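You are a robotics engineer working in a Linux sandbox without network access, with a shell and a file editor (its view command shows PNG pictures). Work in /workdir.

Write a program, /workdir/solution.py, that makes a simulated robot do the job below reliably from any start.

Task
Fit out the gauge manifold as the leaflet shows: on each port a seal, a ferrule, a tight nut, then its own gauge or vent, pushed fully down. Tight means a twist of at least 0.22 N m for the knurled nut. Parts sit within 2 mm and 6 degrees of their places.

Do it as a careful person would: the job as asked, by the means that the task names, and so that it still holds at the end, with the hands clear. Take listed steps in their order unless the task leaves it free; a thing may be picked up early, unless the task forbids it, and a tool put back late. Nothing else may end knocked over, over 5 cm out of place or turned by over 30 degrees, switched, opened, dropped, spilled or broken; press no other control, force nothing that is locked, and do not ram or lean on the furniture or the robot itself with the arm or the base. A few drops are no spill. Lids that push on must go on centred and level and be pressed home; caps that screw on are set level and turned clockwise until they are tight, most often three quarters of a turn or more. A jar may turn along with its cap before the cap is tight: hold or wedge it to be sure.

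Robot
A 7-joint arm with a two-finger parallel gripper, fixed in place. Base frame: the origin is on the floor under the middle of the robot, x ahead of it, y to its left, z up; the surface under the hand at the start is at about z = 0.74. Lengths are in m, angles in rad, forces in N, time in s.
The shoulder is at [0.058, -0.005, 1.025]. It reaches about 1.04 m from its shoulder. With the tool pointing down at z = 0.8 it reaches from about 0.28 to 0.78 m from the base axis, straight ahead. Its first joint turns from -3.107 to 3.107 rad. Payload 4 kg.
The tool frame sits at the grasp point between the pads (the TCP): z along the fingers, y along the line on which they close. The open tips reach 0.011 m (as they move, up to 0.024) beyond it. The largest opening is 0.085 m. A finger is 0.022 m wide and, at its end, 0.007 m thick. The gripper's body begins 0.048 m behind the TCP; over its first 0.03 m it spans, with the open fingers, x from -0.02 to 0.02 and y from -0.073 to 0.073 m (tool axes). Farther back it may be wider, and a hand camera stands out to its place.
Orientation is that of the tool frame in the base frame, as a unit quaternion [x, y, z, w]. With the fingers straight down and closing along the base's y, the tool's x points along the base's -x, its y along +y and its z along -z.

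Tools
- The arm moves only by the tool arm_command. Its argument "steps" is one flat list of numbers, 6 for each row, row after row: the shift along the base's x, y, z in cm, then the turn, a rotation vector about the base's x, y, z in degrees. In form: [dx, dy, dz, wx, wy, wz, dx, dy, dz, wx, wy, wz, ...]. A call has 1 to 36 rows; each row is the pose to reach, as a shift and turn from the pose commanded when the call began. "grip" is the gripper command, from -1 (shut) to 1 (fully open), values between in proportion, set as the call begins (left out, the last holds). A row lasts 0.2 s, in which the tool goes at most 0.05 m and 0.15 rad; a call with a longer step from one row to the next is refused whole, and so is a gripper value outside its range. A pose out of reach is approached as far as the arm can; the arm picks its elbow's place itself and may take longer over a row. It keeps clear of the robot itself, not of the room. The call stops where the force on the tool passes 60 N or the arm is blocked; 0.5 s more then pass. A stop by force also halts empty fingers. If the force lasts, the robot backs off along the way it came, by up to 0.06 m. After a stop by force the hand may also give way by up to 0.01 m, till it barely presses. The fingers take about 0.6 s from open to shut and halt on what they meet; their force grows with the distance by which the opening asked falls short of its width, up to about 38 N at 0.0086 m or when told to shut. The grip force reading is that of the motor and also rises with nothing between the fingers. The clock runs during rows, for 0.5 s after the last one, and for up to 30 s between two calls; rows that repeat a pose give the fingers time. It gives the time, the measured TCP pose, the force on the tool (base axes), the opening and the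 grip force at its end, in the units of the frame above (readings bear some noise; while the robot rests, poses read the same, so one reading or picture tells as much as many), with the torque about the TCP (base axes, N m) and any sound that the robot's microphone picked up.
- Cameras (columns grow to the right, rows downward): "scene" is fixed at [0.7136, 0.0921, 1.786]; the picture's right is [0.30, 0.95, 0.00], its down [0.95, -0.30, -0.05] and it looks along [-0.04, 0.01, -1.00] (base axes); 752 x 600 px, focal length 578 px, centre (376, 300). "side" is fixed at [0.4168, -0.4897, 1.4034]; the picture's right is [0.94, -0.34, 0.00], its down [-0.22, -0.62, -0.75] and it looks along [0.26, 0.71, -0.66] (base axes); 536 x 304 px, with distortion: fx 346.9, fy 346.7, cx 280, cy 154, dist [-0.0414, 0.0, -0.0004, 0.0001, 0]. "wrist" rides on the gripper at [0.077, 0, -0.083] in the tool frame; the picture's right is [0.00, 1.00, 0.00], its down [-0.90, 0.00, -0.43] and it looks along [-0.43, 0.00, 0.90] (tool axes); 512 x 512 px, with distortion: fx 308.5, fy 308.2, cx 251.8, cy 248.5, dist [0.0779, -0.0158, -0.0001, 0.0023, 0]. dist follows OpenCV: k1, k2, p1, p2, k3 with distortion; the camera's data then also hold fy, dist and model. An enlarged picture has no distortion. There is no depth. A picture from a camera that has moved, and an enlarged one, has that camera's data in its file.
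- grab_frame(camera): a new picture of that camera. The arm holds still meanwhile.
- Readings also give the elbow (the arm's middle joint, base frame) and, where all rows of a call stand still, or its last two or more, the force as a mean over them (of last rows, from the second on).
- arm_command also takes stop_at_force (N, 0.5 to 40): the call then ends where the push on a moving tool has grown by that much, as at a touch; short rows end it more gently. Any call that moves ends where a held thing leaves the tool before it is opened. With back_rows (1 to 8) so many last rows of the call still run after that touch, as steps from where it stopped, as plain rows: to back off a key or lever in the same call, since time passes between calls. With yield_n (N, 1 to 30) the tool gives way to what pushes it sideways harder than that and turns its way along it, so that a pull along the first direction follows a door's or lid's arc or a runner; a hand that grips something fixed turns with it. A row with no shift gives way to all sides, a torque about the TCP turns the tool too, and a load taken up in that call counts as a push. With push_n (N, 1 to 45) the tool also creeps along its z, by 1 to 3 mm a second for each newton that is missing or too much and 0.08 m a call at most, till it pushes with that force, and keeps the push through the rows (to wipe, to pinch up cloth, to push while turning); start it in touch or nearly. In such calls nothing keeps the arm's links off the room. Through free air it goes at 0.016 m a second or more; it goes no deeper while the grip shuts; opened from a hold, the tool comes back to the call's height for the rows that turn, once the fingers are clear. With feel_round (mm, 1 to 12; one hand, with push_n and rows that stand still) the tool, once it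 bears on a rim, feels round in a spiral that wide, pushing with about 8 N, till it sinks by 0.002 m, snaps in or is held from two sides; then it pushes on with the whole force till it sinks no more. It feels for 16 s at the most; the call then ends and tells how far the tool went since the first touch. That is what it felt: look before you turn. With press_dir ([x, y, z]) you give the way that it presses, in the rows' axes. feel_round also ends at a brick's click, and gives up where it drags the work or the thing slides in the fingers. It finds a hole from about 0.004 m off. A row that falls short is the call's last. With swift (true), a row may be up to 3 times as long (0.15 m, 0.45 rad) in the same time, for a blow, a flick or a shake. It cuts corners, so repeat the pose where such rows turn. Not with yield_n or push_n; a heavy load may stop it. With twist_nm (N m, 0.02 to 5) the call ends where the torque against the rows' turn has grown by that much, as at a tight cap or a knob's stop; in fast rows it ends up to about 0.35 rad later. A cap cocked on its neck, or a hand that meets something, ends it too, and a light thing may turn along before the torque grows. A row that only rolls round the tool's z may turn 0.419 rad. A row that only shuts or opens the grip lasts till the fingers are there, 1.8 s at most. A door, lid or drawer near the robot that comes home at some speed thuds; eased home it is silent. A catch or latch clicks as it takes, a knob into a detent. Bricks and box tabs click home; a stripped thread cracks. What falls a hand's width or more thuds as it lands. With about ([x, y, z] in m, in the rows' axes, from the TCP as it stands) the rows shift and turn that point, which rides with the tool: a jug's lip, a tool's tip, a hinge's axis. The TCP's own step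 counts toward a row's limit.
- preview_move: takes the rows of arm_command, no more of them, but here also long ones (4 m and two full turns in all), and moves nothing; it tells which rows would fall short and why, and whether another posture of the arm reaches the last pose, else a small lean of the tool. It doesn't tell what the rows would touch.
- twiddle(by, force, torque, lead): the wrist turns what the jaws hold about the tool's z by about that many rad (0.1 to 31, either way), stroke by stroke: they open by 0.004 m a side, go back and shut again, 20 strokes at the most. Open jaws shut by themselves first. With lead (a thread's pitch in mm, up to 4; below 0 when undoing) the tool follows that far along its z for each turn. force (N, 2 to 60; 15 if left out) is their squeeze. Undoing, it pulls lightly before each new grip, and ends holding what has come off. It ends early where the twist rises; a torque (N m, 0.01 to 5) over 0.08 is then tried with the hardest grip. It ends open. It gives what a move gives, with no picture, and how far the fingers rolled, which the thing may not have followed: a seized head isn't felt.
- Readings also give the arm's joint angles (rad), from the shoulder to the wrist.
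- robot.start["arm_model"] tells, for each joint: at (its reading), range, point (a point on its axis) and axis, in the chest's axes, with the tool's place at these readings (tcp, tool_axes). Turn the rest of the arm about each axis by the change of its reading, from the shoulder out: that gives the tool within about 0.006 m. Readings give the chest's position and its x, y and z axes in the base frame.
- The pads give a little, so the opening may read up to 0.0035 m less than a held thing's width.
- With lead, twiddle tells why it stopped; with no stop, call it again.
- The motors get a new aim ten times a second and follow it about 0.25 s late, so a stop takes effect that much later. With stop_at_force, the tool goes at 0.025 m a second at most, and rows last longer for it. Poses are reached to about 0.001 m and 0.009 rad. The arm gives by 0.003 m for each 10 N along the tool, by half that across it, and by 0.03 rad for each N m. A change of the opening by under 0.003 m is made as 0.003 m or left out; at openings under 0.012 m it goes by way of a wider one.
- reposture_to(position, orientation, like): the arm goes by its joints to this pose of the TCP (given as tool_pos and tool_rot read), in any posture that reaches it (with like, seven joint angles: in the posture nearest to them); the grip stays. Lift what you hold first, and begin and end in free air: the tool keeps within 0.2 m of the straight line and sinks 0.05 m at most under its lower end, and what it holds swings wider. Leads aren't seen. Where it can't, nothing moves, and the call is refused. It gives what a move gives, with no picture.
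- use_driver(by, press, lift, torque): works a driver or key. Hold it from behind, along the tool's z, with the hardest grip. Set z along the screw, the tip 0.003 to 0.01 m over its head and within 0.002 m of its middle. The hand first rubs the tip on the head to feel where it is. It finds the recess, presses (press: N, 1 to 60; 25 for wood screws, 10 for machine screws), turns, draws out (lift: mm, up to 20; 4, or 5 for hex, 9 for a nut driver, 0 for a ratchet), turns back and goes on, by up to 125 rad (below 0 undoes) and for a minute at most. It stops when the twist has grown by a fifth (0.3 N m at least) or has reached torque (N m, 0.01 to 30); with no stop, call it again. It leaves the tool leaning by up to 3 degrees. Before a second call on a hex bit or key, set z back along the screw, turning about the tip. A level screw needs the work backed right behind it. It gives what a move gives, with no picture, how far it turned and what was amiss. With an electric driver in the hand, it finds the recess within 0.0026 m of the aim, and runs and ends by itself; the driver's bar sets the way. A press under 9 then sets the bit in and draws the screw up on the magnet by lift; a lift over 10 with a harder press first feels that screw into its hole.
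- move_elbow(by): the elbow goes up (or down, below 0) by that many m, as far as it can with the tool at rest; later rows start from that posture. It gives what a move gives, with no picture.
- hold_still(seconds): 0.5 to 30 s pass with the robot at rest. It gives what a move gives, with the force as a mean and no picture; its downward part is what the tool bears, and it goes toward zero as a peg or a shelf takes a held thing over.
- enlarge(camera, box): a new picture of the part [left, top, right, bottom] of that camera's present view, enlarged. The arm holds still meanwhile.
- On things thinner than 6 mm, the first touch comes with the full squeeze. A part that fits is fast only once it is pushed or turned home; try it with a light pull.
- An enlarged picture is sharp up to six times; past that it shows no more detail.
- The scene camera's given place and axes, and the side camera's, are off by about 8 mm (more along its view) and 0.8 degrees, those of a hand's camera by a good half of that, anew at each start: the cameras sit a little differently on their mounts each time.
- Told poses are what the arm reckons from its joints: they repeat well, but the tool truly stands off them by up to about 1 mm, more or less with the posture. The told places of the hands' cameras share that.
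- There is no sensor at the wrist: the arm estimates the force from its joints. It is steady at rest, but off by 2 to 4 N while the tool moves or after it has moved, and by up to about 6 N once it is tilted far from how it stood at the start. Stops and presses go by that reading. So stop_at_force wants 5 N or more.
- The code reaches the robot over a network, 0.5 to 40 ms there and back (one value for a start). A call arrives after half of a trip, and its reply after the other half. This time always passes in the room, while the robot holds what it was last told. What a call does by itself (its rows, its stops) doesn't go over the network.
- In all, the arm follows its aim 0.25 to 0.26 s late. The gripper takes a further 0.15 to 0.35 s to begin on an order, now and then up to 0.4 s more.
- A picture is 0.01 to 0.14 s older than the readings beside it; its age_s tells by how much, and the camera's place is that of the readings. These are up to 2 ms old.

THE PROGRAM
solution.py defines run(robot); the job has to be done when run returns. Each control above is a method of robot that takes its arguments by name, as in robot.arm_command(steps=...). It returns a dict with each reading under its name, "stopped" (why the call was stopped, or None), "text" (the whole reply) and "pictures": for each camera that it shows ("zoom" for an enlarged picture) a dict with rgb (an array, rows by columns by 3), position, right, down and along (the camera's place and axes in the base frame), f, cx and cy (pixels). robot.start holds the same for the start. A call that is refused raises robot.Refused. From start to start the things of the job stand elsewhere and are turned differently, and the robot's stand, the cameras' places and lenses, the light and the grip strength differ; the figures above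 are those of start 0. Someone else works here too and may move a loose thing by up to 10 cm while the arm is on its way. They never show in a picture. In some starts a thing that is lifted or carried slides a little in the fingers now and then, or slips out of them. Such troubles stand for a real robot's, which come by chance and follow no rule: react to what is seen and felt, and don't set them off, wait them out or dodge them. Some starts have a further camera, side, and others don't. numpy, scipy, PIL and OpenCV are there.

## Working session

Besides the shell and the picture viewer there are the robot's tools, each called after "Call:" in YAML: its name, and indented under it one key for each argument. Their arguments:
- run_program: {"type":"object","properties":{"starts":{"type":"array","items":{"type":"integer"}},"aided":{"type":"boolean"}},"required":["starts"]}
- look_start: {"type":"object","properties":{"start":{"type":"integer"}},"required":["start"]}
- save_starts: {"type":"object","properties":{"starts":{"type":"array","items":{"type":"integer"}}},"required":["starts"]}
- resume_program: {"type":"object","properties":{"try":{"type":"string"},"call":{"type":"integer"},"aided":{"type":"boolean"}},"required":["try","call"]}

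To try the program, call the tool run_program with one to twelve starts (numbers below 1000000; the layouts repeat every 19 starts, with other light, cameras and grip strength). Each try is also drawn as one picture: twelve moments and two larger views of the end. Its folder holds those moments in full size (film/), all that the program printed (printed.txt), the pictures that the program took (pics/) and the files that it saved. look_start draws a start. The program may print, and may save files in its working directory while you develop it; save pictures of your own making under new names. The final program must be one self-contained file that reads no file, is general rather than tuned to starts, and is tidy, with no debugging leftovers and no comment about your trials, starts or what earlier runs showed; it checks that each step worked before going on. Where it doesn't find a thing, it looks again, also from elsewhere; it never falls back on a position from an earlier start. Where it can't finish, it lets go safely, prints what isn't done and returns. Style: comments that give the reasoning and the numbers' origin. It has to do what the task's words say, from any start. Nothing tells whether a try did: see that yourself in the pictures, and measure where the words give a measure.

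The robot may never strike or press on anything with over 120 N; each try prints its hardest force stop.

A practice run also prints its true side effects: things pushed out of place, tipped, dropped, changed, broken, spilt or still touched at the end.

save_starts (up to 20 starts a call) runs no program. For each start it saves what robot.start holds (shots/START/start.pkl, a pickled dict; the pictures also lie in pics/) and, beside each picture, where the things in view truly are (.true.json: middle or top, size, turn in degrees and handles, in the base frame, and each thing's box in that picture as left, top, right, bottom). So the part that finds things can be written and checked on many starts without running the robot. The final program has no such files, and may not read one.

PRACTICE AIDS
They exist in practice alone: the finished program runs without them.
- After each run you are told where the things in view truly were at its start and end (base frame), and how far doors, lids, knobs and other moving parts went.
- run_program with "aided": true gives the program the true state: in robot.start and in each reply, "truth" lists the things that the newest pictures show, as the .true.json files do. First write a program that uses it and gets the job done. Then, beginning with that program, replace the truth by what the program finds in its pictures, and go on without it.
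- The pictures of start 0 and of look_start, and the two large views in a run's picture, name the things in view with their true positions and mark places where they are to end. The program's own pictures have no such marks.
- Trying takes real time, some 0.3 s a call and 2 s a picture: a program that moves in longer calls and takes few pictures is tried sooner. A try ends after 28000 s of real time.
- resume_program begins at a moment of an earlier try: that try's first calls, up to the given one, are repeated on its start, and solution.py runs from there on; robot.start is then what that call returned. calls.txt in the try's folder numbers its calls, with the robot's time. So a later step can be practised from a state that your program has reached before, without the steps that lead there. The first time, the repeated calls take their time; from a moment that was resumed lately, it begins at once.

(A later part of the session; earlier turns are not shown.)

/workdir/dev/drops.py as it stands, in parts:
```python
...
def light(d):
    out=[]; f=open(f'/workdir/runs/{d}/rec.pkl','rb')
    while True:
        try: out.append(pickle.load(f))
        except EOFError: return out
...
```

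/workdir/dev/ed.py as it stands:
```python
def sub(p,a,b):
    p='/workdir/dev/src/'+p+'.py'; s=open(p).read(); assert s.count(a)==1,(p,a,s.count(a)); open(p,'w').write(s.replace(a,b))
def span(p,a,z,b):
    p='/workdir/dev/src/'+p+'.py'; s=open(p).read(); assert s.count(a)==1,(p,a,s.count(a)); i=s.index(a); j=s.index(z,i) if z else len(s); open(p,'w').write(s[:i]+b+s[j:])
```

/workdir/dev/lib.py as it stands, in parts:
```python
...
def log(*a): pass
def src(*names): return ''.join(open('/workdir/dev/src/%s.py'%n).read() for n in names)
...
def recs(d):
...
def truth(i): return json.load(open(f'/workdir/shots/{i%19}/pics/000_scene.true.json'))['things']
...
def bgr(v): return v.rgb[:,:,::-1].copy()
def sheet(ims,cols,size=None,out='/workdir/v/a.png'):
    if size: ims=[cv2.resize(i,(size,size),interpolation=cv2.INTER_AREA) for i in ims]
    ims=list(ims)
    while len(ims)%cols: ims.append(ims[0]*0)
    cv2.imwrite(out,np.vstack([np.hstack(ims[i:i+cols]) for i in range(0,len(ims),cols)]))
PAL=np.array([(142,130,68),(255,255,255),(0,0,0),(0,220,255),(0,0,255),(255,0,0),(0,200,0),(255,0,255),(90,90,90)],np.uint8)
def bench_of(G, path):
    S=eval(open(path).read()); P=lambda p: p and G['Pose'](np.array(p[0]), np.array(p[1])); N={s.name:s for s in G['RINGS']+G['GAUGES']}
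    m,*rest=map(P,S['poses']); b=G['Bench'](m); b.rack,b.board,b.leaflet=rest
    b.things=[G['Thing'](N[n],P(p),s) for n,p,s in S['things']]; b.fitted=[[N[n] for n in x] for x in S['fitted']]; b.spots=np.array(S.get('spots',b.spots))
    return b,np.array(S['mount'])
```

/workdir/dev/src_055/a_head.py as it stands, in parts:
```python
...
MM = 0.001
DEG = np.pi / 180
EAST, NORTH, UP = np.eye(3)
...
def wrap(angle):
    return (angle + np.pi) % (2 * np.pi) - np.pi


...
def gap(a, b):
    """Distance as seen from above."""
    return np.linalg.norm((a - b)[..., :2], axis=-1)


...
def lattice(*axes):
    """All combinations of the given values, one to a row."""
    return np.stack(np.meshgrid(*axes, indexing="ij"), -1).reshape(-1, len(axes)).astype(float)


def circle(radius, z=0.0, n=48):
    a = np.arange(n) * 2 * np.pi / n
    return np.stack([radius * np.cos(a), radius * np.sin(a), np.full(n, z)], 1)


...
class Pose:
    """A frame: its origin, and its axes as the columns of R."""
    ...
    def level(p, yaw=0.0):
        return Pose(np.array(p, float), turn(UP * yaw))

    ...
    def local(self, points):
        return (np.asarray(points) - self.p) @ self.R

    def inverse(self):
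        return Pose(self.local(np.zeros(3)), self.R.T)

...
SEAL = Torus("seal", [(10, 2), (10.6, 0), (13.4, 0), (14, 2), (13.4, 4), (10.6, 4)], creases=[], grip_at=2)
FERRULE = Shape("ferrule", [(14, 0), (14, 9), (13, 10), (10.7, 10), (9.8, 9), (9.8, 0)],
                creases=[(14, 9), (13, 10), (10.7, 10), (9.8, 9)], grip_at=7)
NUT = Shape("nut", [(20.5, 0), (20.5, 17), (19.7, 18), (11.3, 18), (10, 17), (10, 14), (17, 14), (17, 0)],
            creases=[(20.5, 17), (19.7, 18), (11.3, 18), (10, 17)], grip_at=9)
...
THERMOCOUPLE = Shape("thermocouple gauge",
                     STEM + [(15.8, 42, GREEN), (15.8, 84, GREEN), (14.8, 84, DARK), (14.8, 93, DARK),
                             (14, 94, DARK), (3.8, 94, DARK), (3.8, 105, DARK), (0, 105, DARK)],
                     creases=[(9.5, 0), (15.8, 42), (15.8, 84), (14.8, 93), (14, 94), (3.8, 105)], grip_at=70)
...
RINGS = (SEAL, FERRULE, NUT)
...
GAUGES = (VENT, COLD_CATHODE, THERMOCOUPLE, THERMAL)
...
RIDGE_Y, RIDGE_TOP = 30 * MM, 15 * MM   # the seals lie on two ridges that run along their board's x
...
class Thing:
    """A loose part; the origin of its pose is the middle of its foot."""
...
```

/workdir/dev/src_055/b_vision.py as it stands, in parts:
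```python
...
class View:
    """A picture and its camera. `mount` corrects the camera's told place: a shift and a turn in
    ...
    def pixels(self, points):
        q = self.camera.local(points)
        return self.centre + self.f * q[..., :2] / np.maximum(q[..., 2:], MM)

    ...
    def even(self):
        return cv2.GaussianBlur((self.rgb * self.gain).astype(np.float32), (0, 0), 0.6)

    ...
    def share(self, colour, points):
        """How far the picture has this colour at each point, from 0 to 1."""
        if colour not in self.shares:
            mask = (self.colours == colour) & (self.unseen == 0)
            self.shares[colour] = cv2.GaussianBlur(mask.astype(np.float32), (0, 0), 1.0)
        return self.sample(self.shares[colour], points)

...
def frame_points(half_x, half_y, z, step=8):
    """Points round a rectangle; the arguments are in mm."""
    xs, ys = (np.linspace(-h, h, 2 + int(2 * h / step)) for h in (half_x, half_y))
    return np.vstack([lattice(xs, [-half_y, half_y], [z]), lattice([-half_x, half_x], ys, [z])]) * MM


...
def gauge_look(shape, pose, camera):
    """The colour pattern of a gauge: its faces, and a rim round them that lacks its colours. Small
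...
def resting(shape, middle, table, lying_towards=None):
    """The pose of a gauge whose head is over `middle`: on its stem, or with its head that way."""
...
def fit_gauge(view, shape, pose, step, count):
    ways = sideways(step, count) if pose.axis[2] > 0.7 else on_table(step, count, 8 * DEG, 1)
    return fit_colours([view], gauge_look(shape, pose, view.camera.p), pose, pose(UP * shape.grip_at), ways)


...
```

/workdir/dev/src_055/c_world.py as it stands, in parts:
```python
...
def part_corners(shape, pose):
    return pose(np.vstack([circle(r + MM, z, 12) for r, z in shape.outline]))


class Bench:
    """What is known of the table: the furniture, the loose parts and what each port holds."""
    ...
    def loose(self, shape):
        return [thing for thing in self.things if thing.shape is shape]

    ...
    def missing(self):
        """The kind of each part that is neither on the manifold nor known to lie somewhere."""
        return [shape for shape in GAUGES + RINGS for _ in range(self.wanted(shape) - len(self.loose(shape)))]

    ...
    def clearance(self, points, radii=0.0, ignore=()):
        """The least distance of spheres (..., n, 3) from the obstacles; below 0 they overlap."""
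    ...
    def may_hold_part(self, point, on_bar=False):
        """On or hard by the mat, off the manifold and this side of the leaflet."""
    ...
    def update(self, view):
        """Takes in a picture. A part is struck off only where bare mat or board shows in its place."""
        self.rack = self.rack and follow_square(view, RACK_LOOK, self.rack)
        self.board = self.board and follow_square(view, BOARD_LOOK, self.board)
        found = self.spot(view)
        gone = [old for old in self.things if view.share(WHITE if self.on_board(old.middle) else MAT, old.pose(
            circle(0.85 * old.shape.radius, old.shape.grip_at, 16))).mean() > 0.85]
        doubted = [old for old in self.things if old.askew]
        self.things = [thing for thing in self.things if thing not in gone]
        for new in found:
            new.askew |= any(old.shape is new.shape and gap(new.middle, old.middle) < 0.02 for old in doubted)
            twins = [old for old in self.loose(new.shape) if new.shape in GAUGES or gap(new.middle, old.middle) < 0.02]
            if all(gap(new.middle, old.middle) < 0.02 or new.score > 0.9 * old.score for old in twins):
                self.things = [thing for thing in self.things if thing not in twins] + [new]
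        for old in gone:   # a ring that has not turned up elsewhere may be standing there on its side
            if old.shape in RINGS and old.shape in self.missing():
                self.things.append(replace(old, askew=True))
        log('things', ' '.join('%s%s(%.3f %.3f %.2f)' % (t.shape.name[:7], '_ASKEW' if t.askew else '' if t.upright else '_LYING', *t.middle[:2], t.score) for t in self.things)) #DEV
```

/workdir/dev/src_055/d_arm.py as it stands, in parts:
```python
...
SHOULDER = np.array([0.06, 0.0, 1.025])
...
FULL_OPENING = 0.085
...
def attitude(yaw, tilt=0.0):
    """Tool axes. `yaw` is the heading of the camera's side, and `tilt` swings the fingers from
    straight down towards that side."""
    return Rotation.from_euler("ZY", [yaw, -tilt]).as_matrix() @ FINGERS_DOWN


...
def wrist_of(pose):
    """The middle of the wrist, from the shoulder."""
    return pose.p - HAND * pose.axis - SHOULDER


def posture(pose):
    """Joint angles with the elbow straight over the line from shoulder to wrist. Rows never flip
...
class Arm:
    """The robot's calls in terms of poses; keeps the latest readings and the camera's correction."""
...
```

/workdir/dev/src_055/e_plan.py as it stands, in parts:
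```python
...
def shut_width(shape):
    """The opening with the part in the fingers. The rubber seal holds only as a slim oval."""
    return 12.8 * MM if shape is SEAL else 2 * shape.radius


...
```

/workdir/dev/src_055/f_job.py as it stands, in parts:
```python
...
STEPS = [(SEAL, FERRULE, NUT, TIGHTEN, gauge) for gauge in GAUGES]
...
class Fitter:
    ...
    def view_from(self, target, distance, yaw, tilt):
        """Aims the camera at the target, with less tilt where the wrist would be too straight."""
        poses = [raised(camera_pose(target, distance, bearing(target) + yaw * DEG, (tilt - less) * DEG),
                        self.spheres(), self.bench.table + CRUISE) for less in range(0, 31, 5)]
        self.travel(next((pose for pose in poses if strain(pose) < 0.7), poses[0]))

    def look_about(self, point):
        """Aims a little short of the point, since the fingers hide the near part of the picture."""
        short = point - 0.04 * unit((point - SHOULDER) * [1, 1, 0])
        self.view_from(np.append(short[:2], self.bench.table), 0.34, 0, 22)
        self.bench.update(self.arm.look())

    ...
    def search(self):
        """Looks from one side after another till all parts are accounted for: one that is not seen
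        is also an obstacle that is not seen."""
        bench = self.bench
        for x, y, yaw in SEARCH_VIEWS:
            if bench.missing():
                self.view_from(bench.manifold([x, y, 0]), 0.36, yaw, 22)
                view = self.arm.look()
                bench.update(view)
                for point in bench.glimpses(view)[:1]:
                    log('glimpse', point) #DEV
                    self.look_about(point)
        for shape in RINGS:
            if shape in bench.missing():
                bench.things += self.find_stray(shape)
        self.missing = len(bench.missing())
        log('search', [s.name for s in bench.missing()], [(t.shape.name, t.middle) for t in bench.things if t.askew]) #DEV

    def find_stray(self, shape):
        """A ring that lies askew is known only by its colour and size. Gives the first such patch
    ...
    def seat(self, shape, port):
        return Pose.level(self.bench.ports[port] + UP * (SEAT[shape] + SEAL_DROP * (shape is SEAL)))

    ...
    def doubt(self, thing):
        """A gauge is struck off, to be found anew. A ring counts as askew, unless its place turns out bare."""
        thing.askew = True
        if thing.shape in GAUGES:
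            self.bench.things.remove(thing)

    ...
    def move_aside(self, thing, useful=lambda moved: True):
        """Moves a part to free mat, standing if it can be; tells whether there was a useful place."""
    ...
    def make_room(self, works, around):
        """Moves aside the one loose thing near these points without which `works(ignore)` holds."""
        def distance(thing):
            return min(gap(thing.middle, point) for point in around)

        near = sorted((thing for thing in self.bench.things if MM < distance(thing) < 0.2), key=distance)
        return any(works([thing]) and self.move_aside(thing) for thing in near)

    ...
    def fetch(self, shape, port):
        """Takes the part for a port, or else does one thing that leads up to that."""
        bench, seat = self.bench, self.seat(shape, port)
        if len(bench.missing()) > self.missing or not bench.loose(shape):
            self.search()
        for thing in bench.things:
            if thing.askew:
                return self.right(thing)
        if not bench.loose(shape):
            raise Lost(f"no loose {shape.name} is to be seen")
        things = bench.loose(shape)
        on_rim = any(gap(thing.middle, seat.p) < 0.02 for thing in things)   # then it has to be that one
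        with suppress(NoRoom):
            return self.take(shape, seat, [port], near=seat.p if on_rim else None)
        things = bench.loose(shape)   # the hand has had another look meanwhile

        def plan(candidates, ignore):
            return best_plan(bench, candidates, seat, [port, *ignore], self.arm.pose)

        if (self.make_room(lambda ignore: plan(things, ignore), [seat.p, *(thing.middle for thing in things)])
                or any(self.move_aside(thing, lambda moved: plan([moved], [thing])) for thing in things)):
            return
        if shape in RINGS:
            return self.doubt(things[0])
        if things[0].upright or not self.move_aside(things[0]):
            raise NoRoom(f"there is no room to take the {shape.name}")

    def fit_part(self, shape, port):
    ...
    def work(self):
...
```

View /workdir/v/a.png

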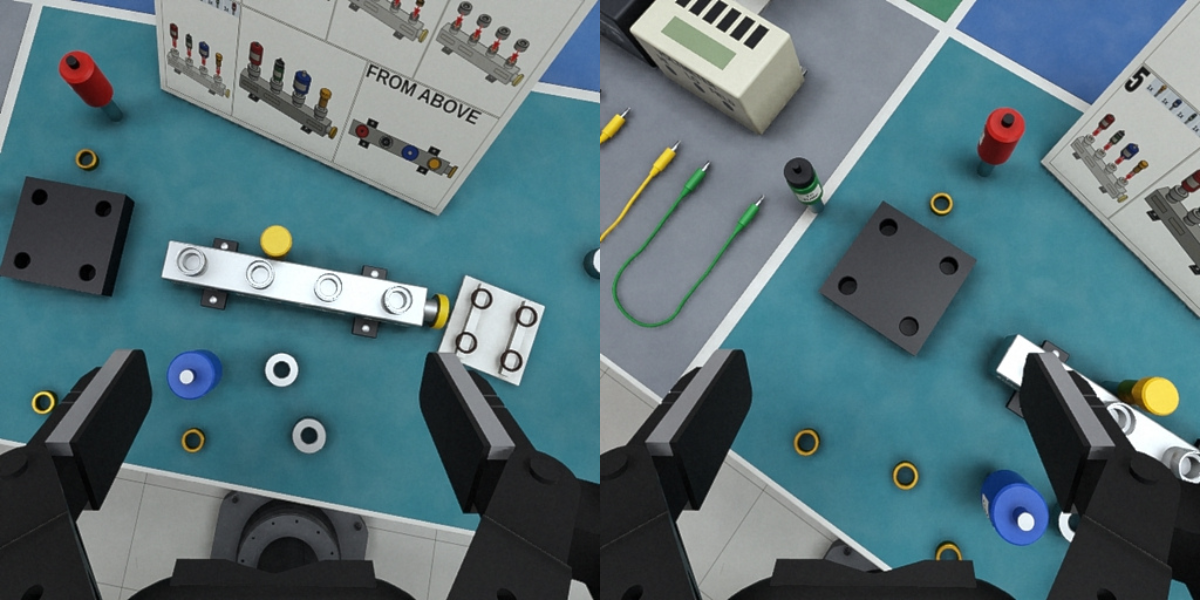

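```bash
cd /workdir; cat > dev/t34.py <<'E'
import sys; sys.path.insert(0,'dev')
from lib import *
exec(src('a_head','b_vision','c_world','d_arm'))
R=recs('056_start1006'); b,mount=bench_of(globals(),'runs/056_start1006/state_0031.txt')
v=View(R[31][2]['pictures']['zoom'],mount)
print(v.gain)
true=resting(THERMOCOUPLE,np.array([0.717,0.548,0]),b.table)
p,s=fit_gauge(v,THERMOCOUPLE,true,2*MM,1); print(p.p,s)
for pts,c,w in gauge_look(THERMOCOUPLE,p,v.camera.p): print(c,round(w,2),len(pts),v.share(c,p(pts)).mean())
u=v.pixels(true(UP*0.05)).astype(int)
print('grey',v.even[u[1]-5,u[0]-30],'top',v.even[tuple(v.pixels(true([0.009,0,0.094])).astype(int)[::-1])],'rack',v.even[tuple(v.pixels(b.rack(UP*0.03)).astype(int)[::-1])])
crop=lambda im: cv2.resize(im[u[1]-50:u[1]+50,u[0]-50:u[0]+50],(500,500),interpolation=cv2.INTER_NEAREST)
sheet([crop(bgr(v)),crop(PAL[v.colours])],2)
E
python3 dev/t34.py
```

```text
[1.062 1.016 0.993]
[0.717 0.55  0.74 ] 0.545876723808544
6 0.49 61 0.43070447
2 0.51 67 0.9379651
2 -1.0 92 0.16960005
6 -1.0 92 0.010406326
grey [136.479 136.842 145.151] top [55.587 54.098 56.923] rack [79.656 77.157 80.153]
```

View /workdir/v/a.png

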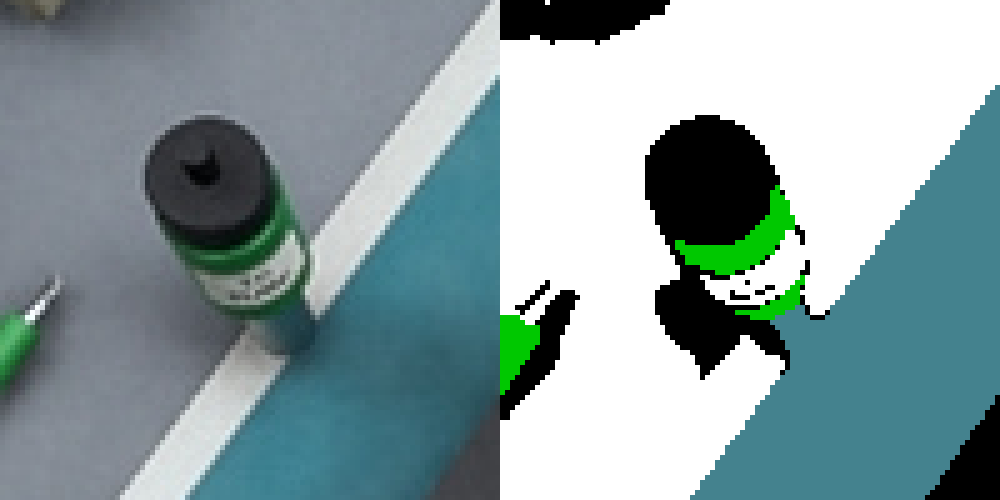

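```bash
cd /workdir; cat > dev/t35.py <<'E'
# where the other person moves things
import sys; sys.path.insert(0,'dev')
from drops import *
import json
for run in [r[5:] for a in sys.argv[1:] for r in sorted(glob.glob(f'runs/{a}*')) if os.path.exists(r+'/rec.pkl')]:
    R=light(run); T0=R[0][2].get('truth')
    st=sorted(glob.glob(f'runs/{run}/state_*'))
    if not T0 or not st: continue
    S=eval(open(st[0]).read()); mp,mR=map(np.array,S['poses'][0])
    known=[(t['name'],np.array(t['centre'])) for t in T0]
    for i,(n,kw,o) in enumerate(R):
        if 'grip' in kw and len(kw.get('steps',[]))==6: break
        for t in o.get('truth') or []:
            c=np.array(t['centre'])
            same=[k for nme,k in known if nme==t['name']]
            if same and min(np.linalg.norm(k-c) for k in same)>0.01:
                known.append((t['name'],c)); print(run,i,'t',o.get('time_s'),t['name'],(c-mp)@mR,'nearest old %.3f'%min(np.linalg.norm(k-c) for k in same))
E
python3 dev/t35.py 03 04 05 2>&1 | tail -40
```

```text
042_start72 6 t None rubber seal [0.022 0.032 0.013] nearest old 0.068
043_start72 6 t None rubber seal [0.022 0.032 0.013] nearest old 0.068
050_start69 2 t None rubber seal [-0.357 -0.087  0.017] nearest old 0.060
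```

```bash
cd /workdir; cat > dev/t35.py <<'E'
# where the other person moves things
import sys; sys.path.insert(0,'dev')
from drops import *
import json
nr=0
for run in [r[5:] for a in sys.argv[1:] for r in sorted(glob.glob(f'runs/{a}*')) if os.path.exists(r+'/rec.pkl')]:
    R=light(run); T0=R[0][2].get('truth')
    st=sorted(glob.glob(f'runs/{run}/state_*'))
    if not T0 or not st or R[0][2].get('time_s',0)>0: continue
    nr+=1
    S=eval(open(st[0]).read()); mp,mR=map(np.array,S['poses'][0])
    known=[(t['name'],np.array(t['centre'])) for t in T0]; low=[]; tm=0; touched=set()
    for i,(n,kw,o) in enumerate(R):
        tm=o.get('time_s') or tm
        if o.get('tool_pos') and o['tool_pos'][2]<0.87:
            for nme,k in known:
                if np.linalg.norm(k[:2]-o['tool_pos'][:2])<0.035 and nme in str([t['name'] for t in T0]): touched.add(nme)
        for t in o.get('truth') or []:
            c=np.array(t['centre'])
            same=[k for nme,k in known if nme==t['name']]
            if not same: known.append((t['name'],c))
            elif min(np.linalg.norm(k-c) for k in same)>0.01:
                known.append((t['name'],c))
                if t['name'] not in touched: k=min(same,key=lambda k:np.linalg.norm(k-c)); print(run,i,'t',tm,t['name'],(k-mp)@mR,'->',(c-mp)@mR,'%.3f'%np.linalg.norm(k-c))
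print(nr)
E
python3 dev/t35.py 02 03 04 05 2>&1 | tail -40; python3 - <<'E'
import sys; sys.path.insert(0,'/workdir/dev')
from lib import *
import collections
D=collections.defaultdict(list)
for i in range(19):
    fs=[f for f in glob.glob('/workdir/runs/05[134]_start*/state_00[23]*.txt') if int(f.split('start')[1].split('/')[0])%19==i]
    if not fs: continue
    S=eval(open(fs[0]).read()); mp,mR=map(np.array,S['poses'][0])
    for t in truth(i): D[t['name']].append(((np.array(t['centre'])-mp)@mR))
for k,v in D.items(): print(k,len(v),np.min(v,0),np.max(v,0))
E
```

```text
034_start31 468 t 858.7 vent fitting [0.361 0.241 0.014] -> [0.358 0.239 0.139] 0.125
034_start31 469 t 862.5 vent fitting [0.358 0.239 0.139] -> [0.004 0.146 0.139] 0.366
034_start31 471 t 865.2 vent fitting [0.004 0.146 0.139] -> [0.001 0.149 0.058] 0.081
034_start31 472 t 870.1 vent fitting [0.001 0.149 0.058] -> [0.001 0.149 0.014] 0.044
034_start31 483 t 890.6 vent fitting [0.004 0.146 0.139] -> [-0.304  0.058  0.138] 0.320
034_start31 485 t 893.3 vent fitting [-0.304  0.058  0.138] -> [-0.304  0.061  0.058] 0.080
034_start31 486 t 898.2 vent fitting [-0.304  0.061  0.058] -> [-0.303  0.061  0.014] 0.044
034_start40 431 t 880.0 vent fitting [0.005 0.092 0.013] -> [0.011 0.123 0.138] 0.129
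034_start40 432 t 885.4 vent fitting [0.011 0.123 0.138] -> [-0.167  0.008  0.167] 0.215
034_start40 435 t 887.2 vent fitting [-0.167  0.008  0.167] -> [-0.12  -0.001  0.146] 0.052
034_start40 436 t 892.2 vent fitting [-0.12  -0.001  0.146] -> [-0.12  -0.001  0.115] 0.031
034_start40 437 t 893.7 vent fitting [-0.12  -0.001  0.115] -> [-0.12  -0.001  0.101] 0.014
036_start56 1599 t 2264.9 brass ferrule [0.171 0.169 0.005] -> [0.196 0.166 0.005] 0.025
038_start59 418 t 839.7 vent fitting [0.007 0.093 0.014] -> [0.014 0.125 0.139] 0.129
038_start59 419 t 845.3 vent fitting [0.014 0.125 0.139] -> [-0.166  0.008  0.167] 0.216
038_start59 422 t 847.6 vent fitting [-0.166  0.008  0.167] -> [-0.118 -0.001  0.147] 0.053
038_start59 423 t 852.7 vent fitting [-0.118 -0.001  0.147] -> [-0.119 -0.001  0.115] 0.032
038_start59 424 t 854.2 vent fitting [-0.119 -0.001  0.115] -> [-0.119 -0.001  0.102] 0.013
039_start59 716 t 1344.4 vent fitting [0.007 0.093 0.014] -> [0.013 0.125 0.138] 0.128
039_start59 717 t 1349.6 vent fitting [0.013 0.125 0.138] -> [-0.166  0.008  0.169] 0.216
039_start59 720 t 1351.8 vent fitting [-0.166  0.008  0.169] -> [-0.119 -0.001  0.146] 0.053
039_start59 721 t 1356.7 vent fitting [-0.119 -0.001  0.146] -> [-0.119 -0.001  0.116] 0.030
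039_start59 728 t 1371.2 vent fitting [-0.119 -0.001  0.116] -> [-0.119 -0.001  0.102] 0.014
051_start116 460 t 942.2 vent fitting [0.007 0.094 0.014] -> [0.014 0.126 0.139] 0.129
051_start116 461 t 947.3 vent fitting [0.014 0.126 0.139] -> [-0.167  0.009  0.17 ] 0.218
051_start116 464 t 949.3 vent fitting [-0.167  0.009  0.17 ] -> [-0.119  0.001  0.147] 0.054
051_start116 465 t 956.0 vent fitting [-0.119  0.001  0.147] -> [-0.119  0.001  0.102] 0.045
108
rubber seal 72 [-0.382 -0.144  0.016] [-0.184  0.119  0.018]
brass ferrule 72 [-0.274 -0.169  0.004] [0.427 0.231 0.006]
thermal gauge 18 [-0.07  -0.192  0.019] [0.437 0.195 0.055]
thermocouple gauge 18 [-0.014 -0.179  0.052] [0.439 0.212 0.054]
cold cathode gauge 18 [ 0.078 -0.198  0.024] [0.423 0.165 0.056]
vent fitting 18 [-0.059 -0.201  0.013] [0.434 0.241 0.047]
knurled nut 72 [-0.404 -0.12   0.008] [0.189 0.224 0.01 ]
```

```bash
cd /workdir; sed -i 's/if t\[.name.\] not in touched: k=min(same,key=lambda k:np.linalg.norm(k-c)); print/k=min(same,key=lambda k:np.linalg.norm(k-c))\n                if c[2]<0.8 and abs(k[2]-c[2])<0.002 and not any(np.linalg.norm(np.array(q[2]["tool_pos"])[:2]-k[:2])<0.06 and q[2]["tool_pos"][2]<0.87 for q in R[:i+1] if q[2].get("tool_pos")) and not any("left the tool" in (q[2].get("stopped") or "") for q in R[max(0,i-40):i+1]) and not any(np.linalg.norm(np.array(q[2]["tool_pos"])[:2]-c[:2])<0.04 and q[2]["tool_pos"][2]<0.87 for q in R[max(0,i-3):i+1] if q[2].get("tool_pos")): print/' dev/t35.py; python3 dev/t35.py 01 02 03 04 05 2>&1 | tail -40
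```

```text
035_start30 106 t 165.7 brass ferrule [ 0.007 -0.044  0.005] -> [-0.1   -0.142  0.005] 0.145
035_start30 129 t 210.0 brass ferrule [ 0.286  0.817 -0.726] -> [ 0.434  1.128 -0.726] 0.344
035_start30 131 t 211.8 brass ferrule [ 0.434  1.128 -0.726] -> [ 0.465  1.182 -0.726] 0.062
035_start30 171 t 272.1 knurled nut [0.182 0.021 0.009] -> [ 0.181 -0.024  0.009] 0.045
035_start39 96 t 154.2 knurled nut [ 0.108  0.671 -0.719] -> [ 0.381  0.889 -0.719] 0.349
035_start39 98 t 155.6 knurled nut [ 0.381  0.889 -0.719] -> [ 0.578  1.046 -0.719] 0.252
035_start39 100 t 157.8 knurled nut [ 0.578  1.046 -0.719] -> [ 0.742  1.177 -0.72 ] 0.209
035_start39 108 t 170.3 brass ferrule [-0.141  0.167  0.005] -> [-0.146  0.079  0.005] 0.088
035_start39 124 t 196.4 knurled nut [-2.321  0.558 -0.719] -> [-3.645  0.877 -0.719] 1.362
035_start39 125 t 196.4 knurled nut [-3.645  0.877 -0.719] -> [-3.681  0.886 -0.719] 0.037
035_start39 126 t 198.4 knurled nut [-3.681  0.886 -0.719] -> [-5.066  1.222 -0.719] 1.424
036_start44 149 t 240.6 brass ferrule [-0.     0.078  0.014] -> [0.017 0.075 0.014] 0.017
036_start47 330 t 554.8 knurled nut [-0.102 -0.084  0.021] -> [-0.086 -0.109  0.021] 0.030
036_start56 1599 t 2264.9 brass ferrule [0.171 0.169 0.005] -> [0.196 0.166 0.005] 0.025
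036_start59 551 t 934.4 knurled nut [-0.089  0.139  0.009] -> [-0.059  0.108  0.009] 0.043
039_start90 117 t 133.9 rubber seal [-0.248  0.058  0.017] -> [-0.254  0.07   0.017] 0.013
039_start90 117 t 133.9 rubber seal [-0.245  0.118  0.017] -> [-0.24   0.13   0.017] 0.013
051_start116 178 t 288.6 knurled nut [-0.089  0.141  0.009] -> [-0.165  0.137  0.009] 0.076
108
```

```bash
cd /workdir; cat > dev/t36.py <<'E'
import sys; sys.path.insert(0,'dev')
from lib import *
import re
for run in [r[5:] for a in sys.argv[1:] for r in sorted(glob.glob(f'runs/{a}*')) if os.path.exists(r+'/log.txt')]:
    n=int(run.split('start')[1]); st=sorted(glob.glob(f'runs/{run}/state_*'))
    if not st or not os.path.exists(f'runs/{run}/p0000_scene.jpg'): continue
    S=eval(open(st[0]).read()); mp,mR=map(np.array,S['poses'][0])
    T=truth(n); dirty=set()
    for l in open(f'runs/{run}/log.txt'):
        if '=====' in l: step=l.split()[2]
        if 'TROUBLE' in l or 'inspect' in l and ('None' in l or '6.]' in l): dirty.add(step)
        if 'set aside' in l: dirty.add(l.split()[3])
        m=re.match(r'\[(\d+)\] measure (\w+)[a-z ]*\[(.*?)\]',l)
        if m and m[2] not in dirty:
            p=np.array(m[3].split(),float); C=[np.array(t['centre']) for t in T if m[2] in t['name'] and 'board' not in t['name'] and not(m[2]=='thermal' and 'couple' in t['name'])]
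            if not C: continue
            k=min(C,key=lambda c:np.linalg.norm(c[:2]-p[:2])); d=np.linalg.norm(k[:2]-p[:2])
            if d>0.008 and not (p[2]>0.745 and m[2] in('vent','cold','thermal','thermocouple')): print(run,m[1],m[2],((k-mp)@mR)[:2],((p-mp)@mR)[:2],'%.3f'%d)
E
python3 dev/t36.py 02 034 038 039 05 | tail -40
```

```text
034_start33 95 seal [-0.184  0.115] [0.087 0.191] 0.281
038_start58 52 seal [-0.348 -0.009] [-0.372 -0.006] 0.024
```

```bash
cd /workdir; cat > dev/t37.py <<'E'
# gauge beliefs against the truth, up to the first nut
import sys; sys.path.insert(0,'dev')
from lib import *
import re,collections
N={'vent fi':'vent fitting','cold ca':'cold cathode gauge','thermoc':'thermocouple gauge','thermal':'thermal gauge'}
good=collections.defaultdict(list)
for run in [r[5:] for a in sys.argv[1:] for r in sorted(glob.glob(f'runs/{a}*')) if os.path.exists(r+'/log.txt')]:
    n=int(run.split('start')[1]); T={t['name']:np.array(t['centre']) for t in truth(n)}; seen=set()
    for l in open(f'runs/{run}/log.txt'):
        if '===== nut' in l or 'set aside' in l: break
        if '] things' in l:
            for m in re.finditer(r'(vent fi|cold ca|thermoc|thermal)(_LYING)?\((\S+) (\S+) (\S+)\)',l):
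                if m[0] in seen or N[m[1]] not in T: continue
                seen.add(m[0]); c=T[N[m[1]]]; d=np.hypot(c[0]-float(m[3]),c[1]-float(m[4]))
                if bool(m[2])!=(c[2]<0.775) or d>(0.03 if m[2] else 0.012): print(run,l.split()[0],m[0],c,'%.3f'%d)
                else: good[m[1],bool(m[2])].append(float(m[5]))
for k,v in good.items(): print(k,len(v),np.percentile(v,[0,5,25,50,100]))
E
python3 dev/t37.py 034 038 039 05
```

```text
038_start65 [27] thermoc_LYING(0.716 -0.161 0.59) [ 0.726 -0.164  0.793] 0.010
039_start94 [30] vent fi_LYING(0.722 0.171 0.74) [0.722 0.137 0.786] 0.034
039_start94 [30] thermoc_LYING(0.739 0.555 0.57) [0.717 0.548 0.793] 0.023
051_start110 [162] vent fi_LYING(0.450 0.459 0.72) [0.495 0.424 0.786] 0.057
053_start122 [31] thermoc_LYING(0.712 -0.163 0.60) [ 0.726 -0.164  0.793] 0.014
054_start141 [31] thermoc_LYING(0.718 -0.163 0.60) [ 0.726 -0.164  0.793] 0.008
056_start1006 [31] thermoc_LYING(0.738 0.554 0.57) [0.717 0.548 0.793] 0.022
('vent fi', False) 147 [0.76 0.82 0.9  0.91 0.97]
('cold ca', False) 182 [0.65 0.77 0.86 0.89 0.98]
('thermoc', False) 207 [0.57 0.67 0.73 0.77 0.91]
('thermal', False) 157 [0.63 0.7  0.8  0.84 0.98]
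('cold ca', True) 21 [0.81 0.82 0.85 0.88 0.92]
('thermal', True) 5 [0.85  0.852 0.86  0.86  0.9  ]
('vent fi', True) 23 [0.77  0.802 0.845 0.88  0.96 ]
```

```bash
cd /workdir; python3 - <<'E'
import sys; sys.path.insert(0,'dev')
from ed import *
sub('f_job','''        for shape in RINGS:
            if shape in bench.missing():
                bench.things += self.find_stray(shape)
''','''        # At a slant, a standing gauge can match a lying one by up to 0.75; from straight above it can't.
        for thing in [thing for shape in GAUGES for thing in bench.loose(shape) if thing.score < 0.8]:
            self.look_about(thing.middle)
        for shape in RINGS:
            if shape in bench.missing():
                bench.things += self.find_stray(shape)
''')
sub('f_job','''        things = bench.loose(shape)   # the hand has had another look meanwhile
''','''        for thing in things:   # it, or what seems to be in its way, may have been misjudged or moved
            self.look_about(thing.middle)
        things = bench.loose(shape)
''')
sub('f_job','''        if (self.make_room(lambda ignore: plan(things, ignore), [seat.p, *(thing.middle for thing in things)])
''','''        if (not things or plan(things, [])
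                or self.make_room(lambda ignore: plan(things, ignore), [seat.p, *(thing.middle for thing in things)])
''')
sub('f_job','''        if things[0].upright or not self.move_aside(things[0]):
            raise NoRoom''','''        if things[0].upright or not self.move_aside(things[0]):
            self.doubt(things[0])
            raise NoRoom''')
sub('c_world','''            if all(gap(new.middle, old.middle) < 0.02 or new.score > 0.9 * old.score for old in twins):
''','''            if all((gap(new.middle, old.middle) < 0.02 and new.upright == old.upright) or new.score > 0.9 * old.score
                   for old in twins):
''')
E
cat > dev/t38.py <<'E'
import sys; sys.path.insert(0,'dev')
from lib import *
exec(src('a_head','b_vision','c_world','d_arm'))
L={}
for i in range(19):
    fs=[f for f in glob.glob('/workdir/runs/0[35][1349]_start*/state_00[23]*.txt') if int(f.split('start')[1].split('/')[0])%19==i]
    b,_=bench_of(globals(),sorted(fs)[-1]); m=b.manifold
    f=lambda p:'-' if p is None else '(%.2f %.2f %4.0f)'%(*m.local(p.p)[:2],wrap(p.yaw-m.yaw)/DEG)
    T=truth(i); P=np.array([t['centre'] for t in T if 'seal' not in t['name'] and any(k in t['name'] for k in('ferrule','nut','gauge','vent')) and 'holder' not in t['name']])
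    D=np.linalg.norm(P[:,None,:2]-P[None,:,:2],axis=2)+np.eye(len(P))
    print(i,'m',m.p[:2],'%.0f'%(m.yaw/DEG),'rack',f(b.rack),'board',f(b.board),'leaf',f(b.leaflet),'mind %.3f'%D.min(),'maxr %.2f minr %.2f'%(gap(P,0).max(),gap(P,0).min()),'lying',[t['name'][:7] for t in T if t['name'] in [g.name for g in GAUGES] and t['centre'][2]<0.775])
    L[i]=(b,T)
im=np.full((760,1000,3),255,np.uint8); px=lambda p:(int(500+p[0]*1000),int(380+p[1]*1000))
cv2.rectangle(im,px((-0.184,-0.0225)),px((0.155,0.0225)),(0,0,0))
for b,T in L.values():
    for t in T:
        c={'ferrule':(0,180,255),'nut':(128,128,128),'cold':(255,0,0),'thermal':(0,0,255),'thermoc':(0,160,0),'vent':(255,0,255)}
        for k in c:
            if k in t['name']: cv2.circle(im,px(b.manifold.local(t['centre'])),5,c[k],-1 if t['centre'][2]>0.775 or k in('ferrule','nut') else 1)
cv2.imwrite('v/a.png',im)
E
python3 dev/t38.py
```

```text
0 m [0.687 0.159] 90 rack (0.30 -0.01    0) board (-0.26 -0.03   83) leaf (-0.06 -0.19 -168) mind 0.060 maxr 0.97 minr 0.51 lying []
1 m [0.586 0.259] 90 rack (0.30 -0.01   -0) board (-0.34 -0.05   56) leaf (-0.04 -0.17  172) mind 0.080 maxr 0.95 minr 0.42 lying []
2 m [0.635 0.211] 90 rack (0.30 -0.01    0) board (-0.31 -0.04   82) leaf (0.06 -0.15 -179) mind 0.055 maxr 1.03 minr 0.50 lying ['vent fi']
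3 m [ 0.527 -0.371] 45 rack (0.30 -0.01    0) board (-0.24 0.02  109) leaf (-0.04 -0.16  174) mind 0.071 maxr 0.85 minr 0.47 lying []
4 m [0.585 0.11 ] 90 rack (0.24 0.05    1) board (-0.27 0.04  100) leaf (0.02 -0.17 -179) mind 0.055 maxr 0.71 minr 0.35 lying []
5 m [0.635 0.259] 90 rack (0.30 -0.01    0) board (-0.27 -0.01  113) leaf (0.00 -0.15  179) mind 0.064 maxr 0.96 minr 0.51 lying []
6 m [0.634 0.21 ] 90 rack (0.30 -0.01   -0) board (-0.33 -0.02   92) leaf (-0.03 -0.15 -176) mind 0.056 maxr 0.98 minr 0.52 lying []
7 m [0.635 0.259] 90 rack (0.27 0.02    9) board (-0.33 -0.00   66) leaf (-0.07 -0.16  170) mind 0.071 maxr 1.00 minr 0.48 lying []
8 m [ 0.562 -0.265] 45 rack (0.30 -0.00    0) board (-0.31 0.02   61) leaf (-0.09 -0.17 -174) mind 0.055 maxr 0.86 minr 0.38 lying []
9 m [0.686 0.11 ] 90 rack (0.32 -0.04    1) board (-0.32 -0.01  103) leaf (-0.04 -0.19 -166) mind 0.054 maxr 0.97 minr 0.53 lying []
10 m [0.685 0.06 ] 90 rack (0.30 -0.01    0) board (-0.31 0.05  103) leaf (-0.01 -0.15  174) mind 0.063 maxr 0.93 minr 0.48 lying []
11 m [0.584 0.111] 90 rack (0.30 -0.01    0) board (-0.30 -0.03   87) leaf (-0.06 -0.18 -168) mind 0.063 maxr 0.87 minr 0.47 lying []
12 m [0.585 0.259] 90 rack (0.30 -0.01    0) board (-0.32 -0.11  106) leaf (0.09 -0.16  179) mind 0.070 maxr 0.78 minr 0.44 lying ['thermal', 'cold ca', 'vent fi']
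13 m [0.686 0.16 ] 90 rack (0.29 -0.00    7) board (-0.30 -0.03   67) leaf (0.06 -0.16 -176) mind 0.063 maxr 0.90 minr 0.54 lying []
14 m [0.686 0.06 ] 90 rack (0.30 -0.01    0) board (-0.22 0.09   88) leaf (-0.09 -0.15 -179) mind 0.059 maxr 0.89 minr 0.52 lying []
15 m [0.685 0.11 ] 90 rack (0.30 -0.01    0) board (-0.28 -0.02   81) leaf (-0.09 -0.14  177) mind 0.073 maxr 0.83 minr 0.46 lying []
16 m [0.635 0.209] 90 rack (0.30 -0.01    0) board (-0.28 0.01  121) leaf (-0.09 -0.16 -171) mind 0.064 maxr 0.87 minr 0.47 lying []
17 m [0.586 0.059] 90 rack (0.30 -0.01    0) board (-0.27 0.00  104) leaf (0.03 -0.15  176) mind 0.064 maxr 0.80 minr 0.42 lying []
18 m [0.685 0.109] 90 rack (0.30 -0.01    0) board (-0.26 0.00   79) leaf (0.03 -0.19  165) mind 0.075 maxr 0.96 minr 0.51 lying []
```

View /workdir/v/a.png

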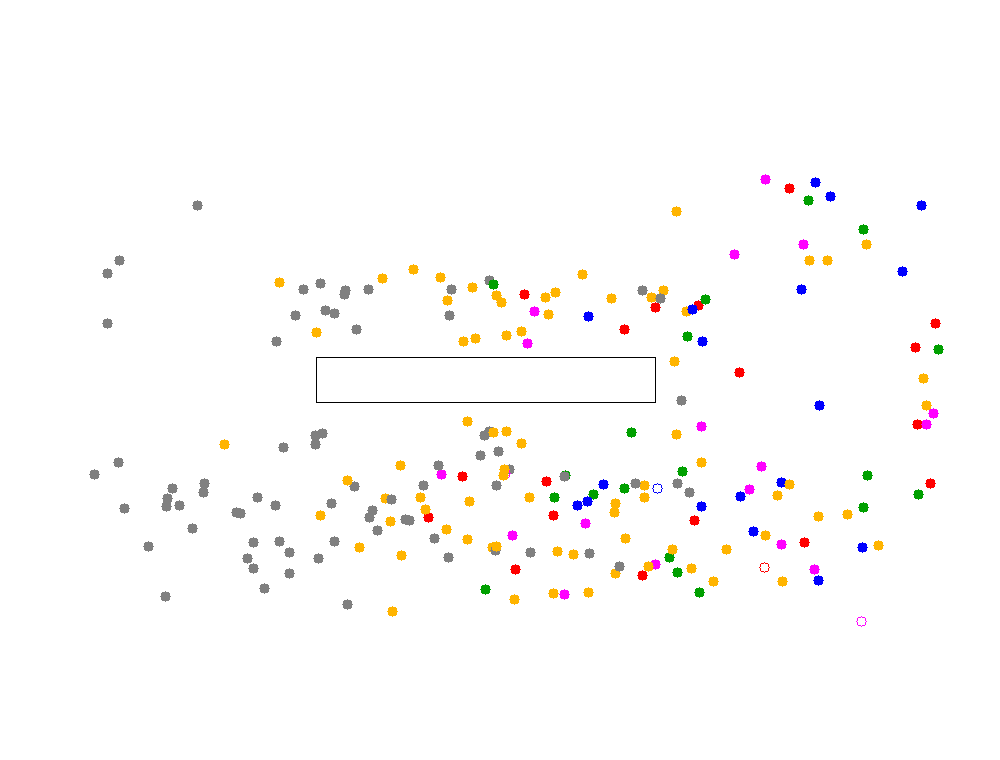

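```bash
cd /workdir; cat > dev/sim.py <<'E'
# the planning logic on random layouts, with a mock arm and perfect sight
import sys,os; os.environ['OMP_NUM_THREADS']=os.environ['OPENBLAS_NUM_THREADS']='1'; sys.path.insert(0,'dev')
from lib import *
import traceback
exec(src('a_head','b_vision','c_world','d_arm','e_plan','f_job'))
LOG=[]
def log(*a):
    if a[0] in('TROUBLE','set aside','=====','plan','righting'): LOG.append(' '.join(str(np.round(x,3) if isinstance(x,(float,np.ndarray,np.floating)) else x) for x in a))
def dbg(*a): pass
def checkpoint(f): pass
BASE=[]; POOL={}
for i in range(19):
    fs=[f for f in glob.glob('/workdir/runs/0[35][1349]_start*/state_00[23]*.txt') if int(f.split('start')[1].split('/')[0])%19==i]
    b,_=bench_of(globals(),sorted(fs)[-1]); BASE.append(b)
    for t in truth(i):
        k='F' if 'ferrule' in t['name'] else 'N' if 'nut' in t['name'] else 'G' if t['name'] in [g.name for g in GAUGES] else None
        if k: POOL.setdefault(k,[]).append(b.manifold.local(t['centre'])[:2])
def layout(seed):
    r=np.random.default_rng(seed); m=BASE[r.integers(19)].manifold; b=Bench(m)
    rel=lambda n:(lambda o:m*(o.manifold.inverse()*getattr(o,n)))(BASE[r.integers(19)])
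    b.rack,b.leaflet=rel('rack'),rel('leaflet')
    while True:
        b.board=None; bd=rel('board')
        if b.clearance(bd(frame_points(55,55,1)))>0.005: b.board=bd; break
    b.things=[Thing(SEAL,b.board*Pose.level([x,y,RIDGE_TOP]),1.0) for x in(-.03,.03) for y in(-.03,.03)]
    for shape in GAUGES+(FERRULE,NUT)*4:
        for _ in range(1000):
            P=POOL['G' if shape in GAUGES else 'F' if shape is FERRULE else 'N']; q=P[r.integers(len(P))]+r.normal(0,0.025,2); p=m([*q,0])
            if abs(q[0])>0.44 or not -0.21<q[1]<0.24 or not 0.35<gap(p,0)<1.03 or not b.may_hold_part(p): continue
            lying=shape in GAUGES and r.random()<0.06
            t=Thing(shape,resting(shape,p,b.table,r.uniform(0,6.28) if lying else None),1.0)
            if b.clearance(part_corners(shape,t.pose)*[1,1,0]+UP*(b.table+0.002))<0.002 and not lying or b.clearance(part_corners(shape,t.pose))<0.002: continue
            if b.clearance(part_corners(shape,t.pose)*[1,1,0]+UP*(b.table+0.002),ignore=b.things)<0.002: continue
            if any(gap(t.middle,o.middle)<0.055 for o in b.things): continue
            b.things.append(t); break
    spots=m(lattice(np.arange(-0.3,0.4,0.02),np.arange(0.08,0.25,0.02),[0]))
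    b.spots=np.array([s for s in spots if 0.42<gap(s,SHOULDER)<0.68 and m.local(s)[1]<0.22 and b.clearance(s+circle(0.05,0.001),ignore=b.things)>0])
    return b
class MockArm:
    def __init__(s,f): s.f=f; s.pose=Pose(np.array([0.5,0.1,1.1]),attitude(0,25*DEG)); s.width=0.085; s.reply={'ft_force':[0,0,0],'gripper_force':0,'stopped':None,'moment':[0,0,0]}
    joints=property(lambda s:posture(s.pose))
    grip_value=staticmethod(Arm.grip_value)
    def follow(s,poses,grip=None,**k):
        if grip is not None: s.width=(grip+1)/2*FULL_OPENING
        worst=max(np.linalg.norm(wrist_of(p)) for p in poses)
        if worst>0.735: LOG.append('REACH %.3f'%worst)
        s.pose=poses[-1]
    def move(s,g,step=0,**k): return s.follow([g])
    def grip(s,w):
        s.width=max(w,shut_width(s.f.want)) if s.f.want and w<s.width else w; return s.width
    def look(s,*a): pass
    def feel_round(s,*a): pass
Bench.update=lambda s,v:None
class Mock(Fitter):
    def __init__(s,b):
        s.robot=type('R',(),{'Refused':type('Refused',(Exception,),{})}); s.arm=MockArm(s); s.bench=b; s.held=s.hold=s.retreat=s.want=None; s.done=set(); s.missing=0; s.false_alarms=[]; s.struck=[]
    def measure(s,t): s.want=t.shape
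    def check_hold(s): pass
    def port_offset(s,p): return np.zeros(3)
    def doubt(s,t):
        LOG.append('doubt '+t.shape.name)
        if t.shape in RINGS: t.askew=True
    def examine(s,t): s.bench.things.remove(t); s.want=t.shape; s.last=t; return t,False
    def right(s,t):
        n=len(s.bench.things); super().right(t)
        if len(s.bench.things)<n: s.bench.things.append(Thing(t.shape,Pose.level([*(s.dropped[:2]),s.bench.table]),1.0))
    def let_go(s): s.dropped=(s.arm.pose*s.hold.inverse()).p; super().let_go()
    def inspect(s,shape,port): s.view_from(s.bench.ports[port]+UP*0.03,0.19,0,20); return True
    def search(s): pass
    def screw(s,*a): pass
    def nut_height(s,h): return 0
def one(seed):
    LOG.clear(); b=layout(seed); f=Mock(b); t=time.time()
    try: f.work()
    except Exception: LOG.append(traceback.format_exc())
    left=[(getattr(s,'name',s),p) for p,st in enumerate(STEPS) for s in st if (s,p) not in f.done]
    return f,left,time.time()-t
if __name__=='__main__':
    for seed in eval(sys.argv[1]):
        f,left,t=one(seed)
        print(seed,'FAIL' if left else 'ok',left or '','%.0fs'%t,'aside',sum('set aside' in l for l in LOG),[l[:60] for l in LOG if l[:5] in('TROUB','REACH','doubt','Trace')][:4],[(t.shape.name,f.bench.manifold.local(t.middle)[:2].round(3).tolist(),round(float(gap(t.middle,SHOULDER)),2),t.upright) for t in f.bench.things] if left else '',flush=True)
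        if len(sys.argv)>2: print('\n'.join(LOG))
E
python3 dev/sim.py "range(3)"
```

```text
0 ok  17s aside 0 [] 
1 ok  21s aside 1 [] 
2 ok  20s aside 0 [] 
```

```bash
cd /workdir; (python3 dev/sim.py "range(3,103)" > v/sim_a.txt 2>&1 &) ; python3 dev/sim.py "range(103,203)" > v/sim_b.txt 2>&1; sleep 20; cat v/sim_a.txt v/sim_b.txt | wc -l;  grep -hv "aside . \[\] $" v/sim_a.txt v/sim_b.txt | cut -c1-420
```

```text
Still running in the background as job /tmp/bash_jobs.1000/0193a268b92d (pid 10388).
```

```bash
cd /workdir; sleep 570; cat v/sim_a.txt v/sim_b.txt | wc -l
```

```text
198
```

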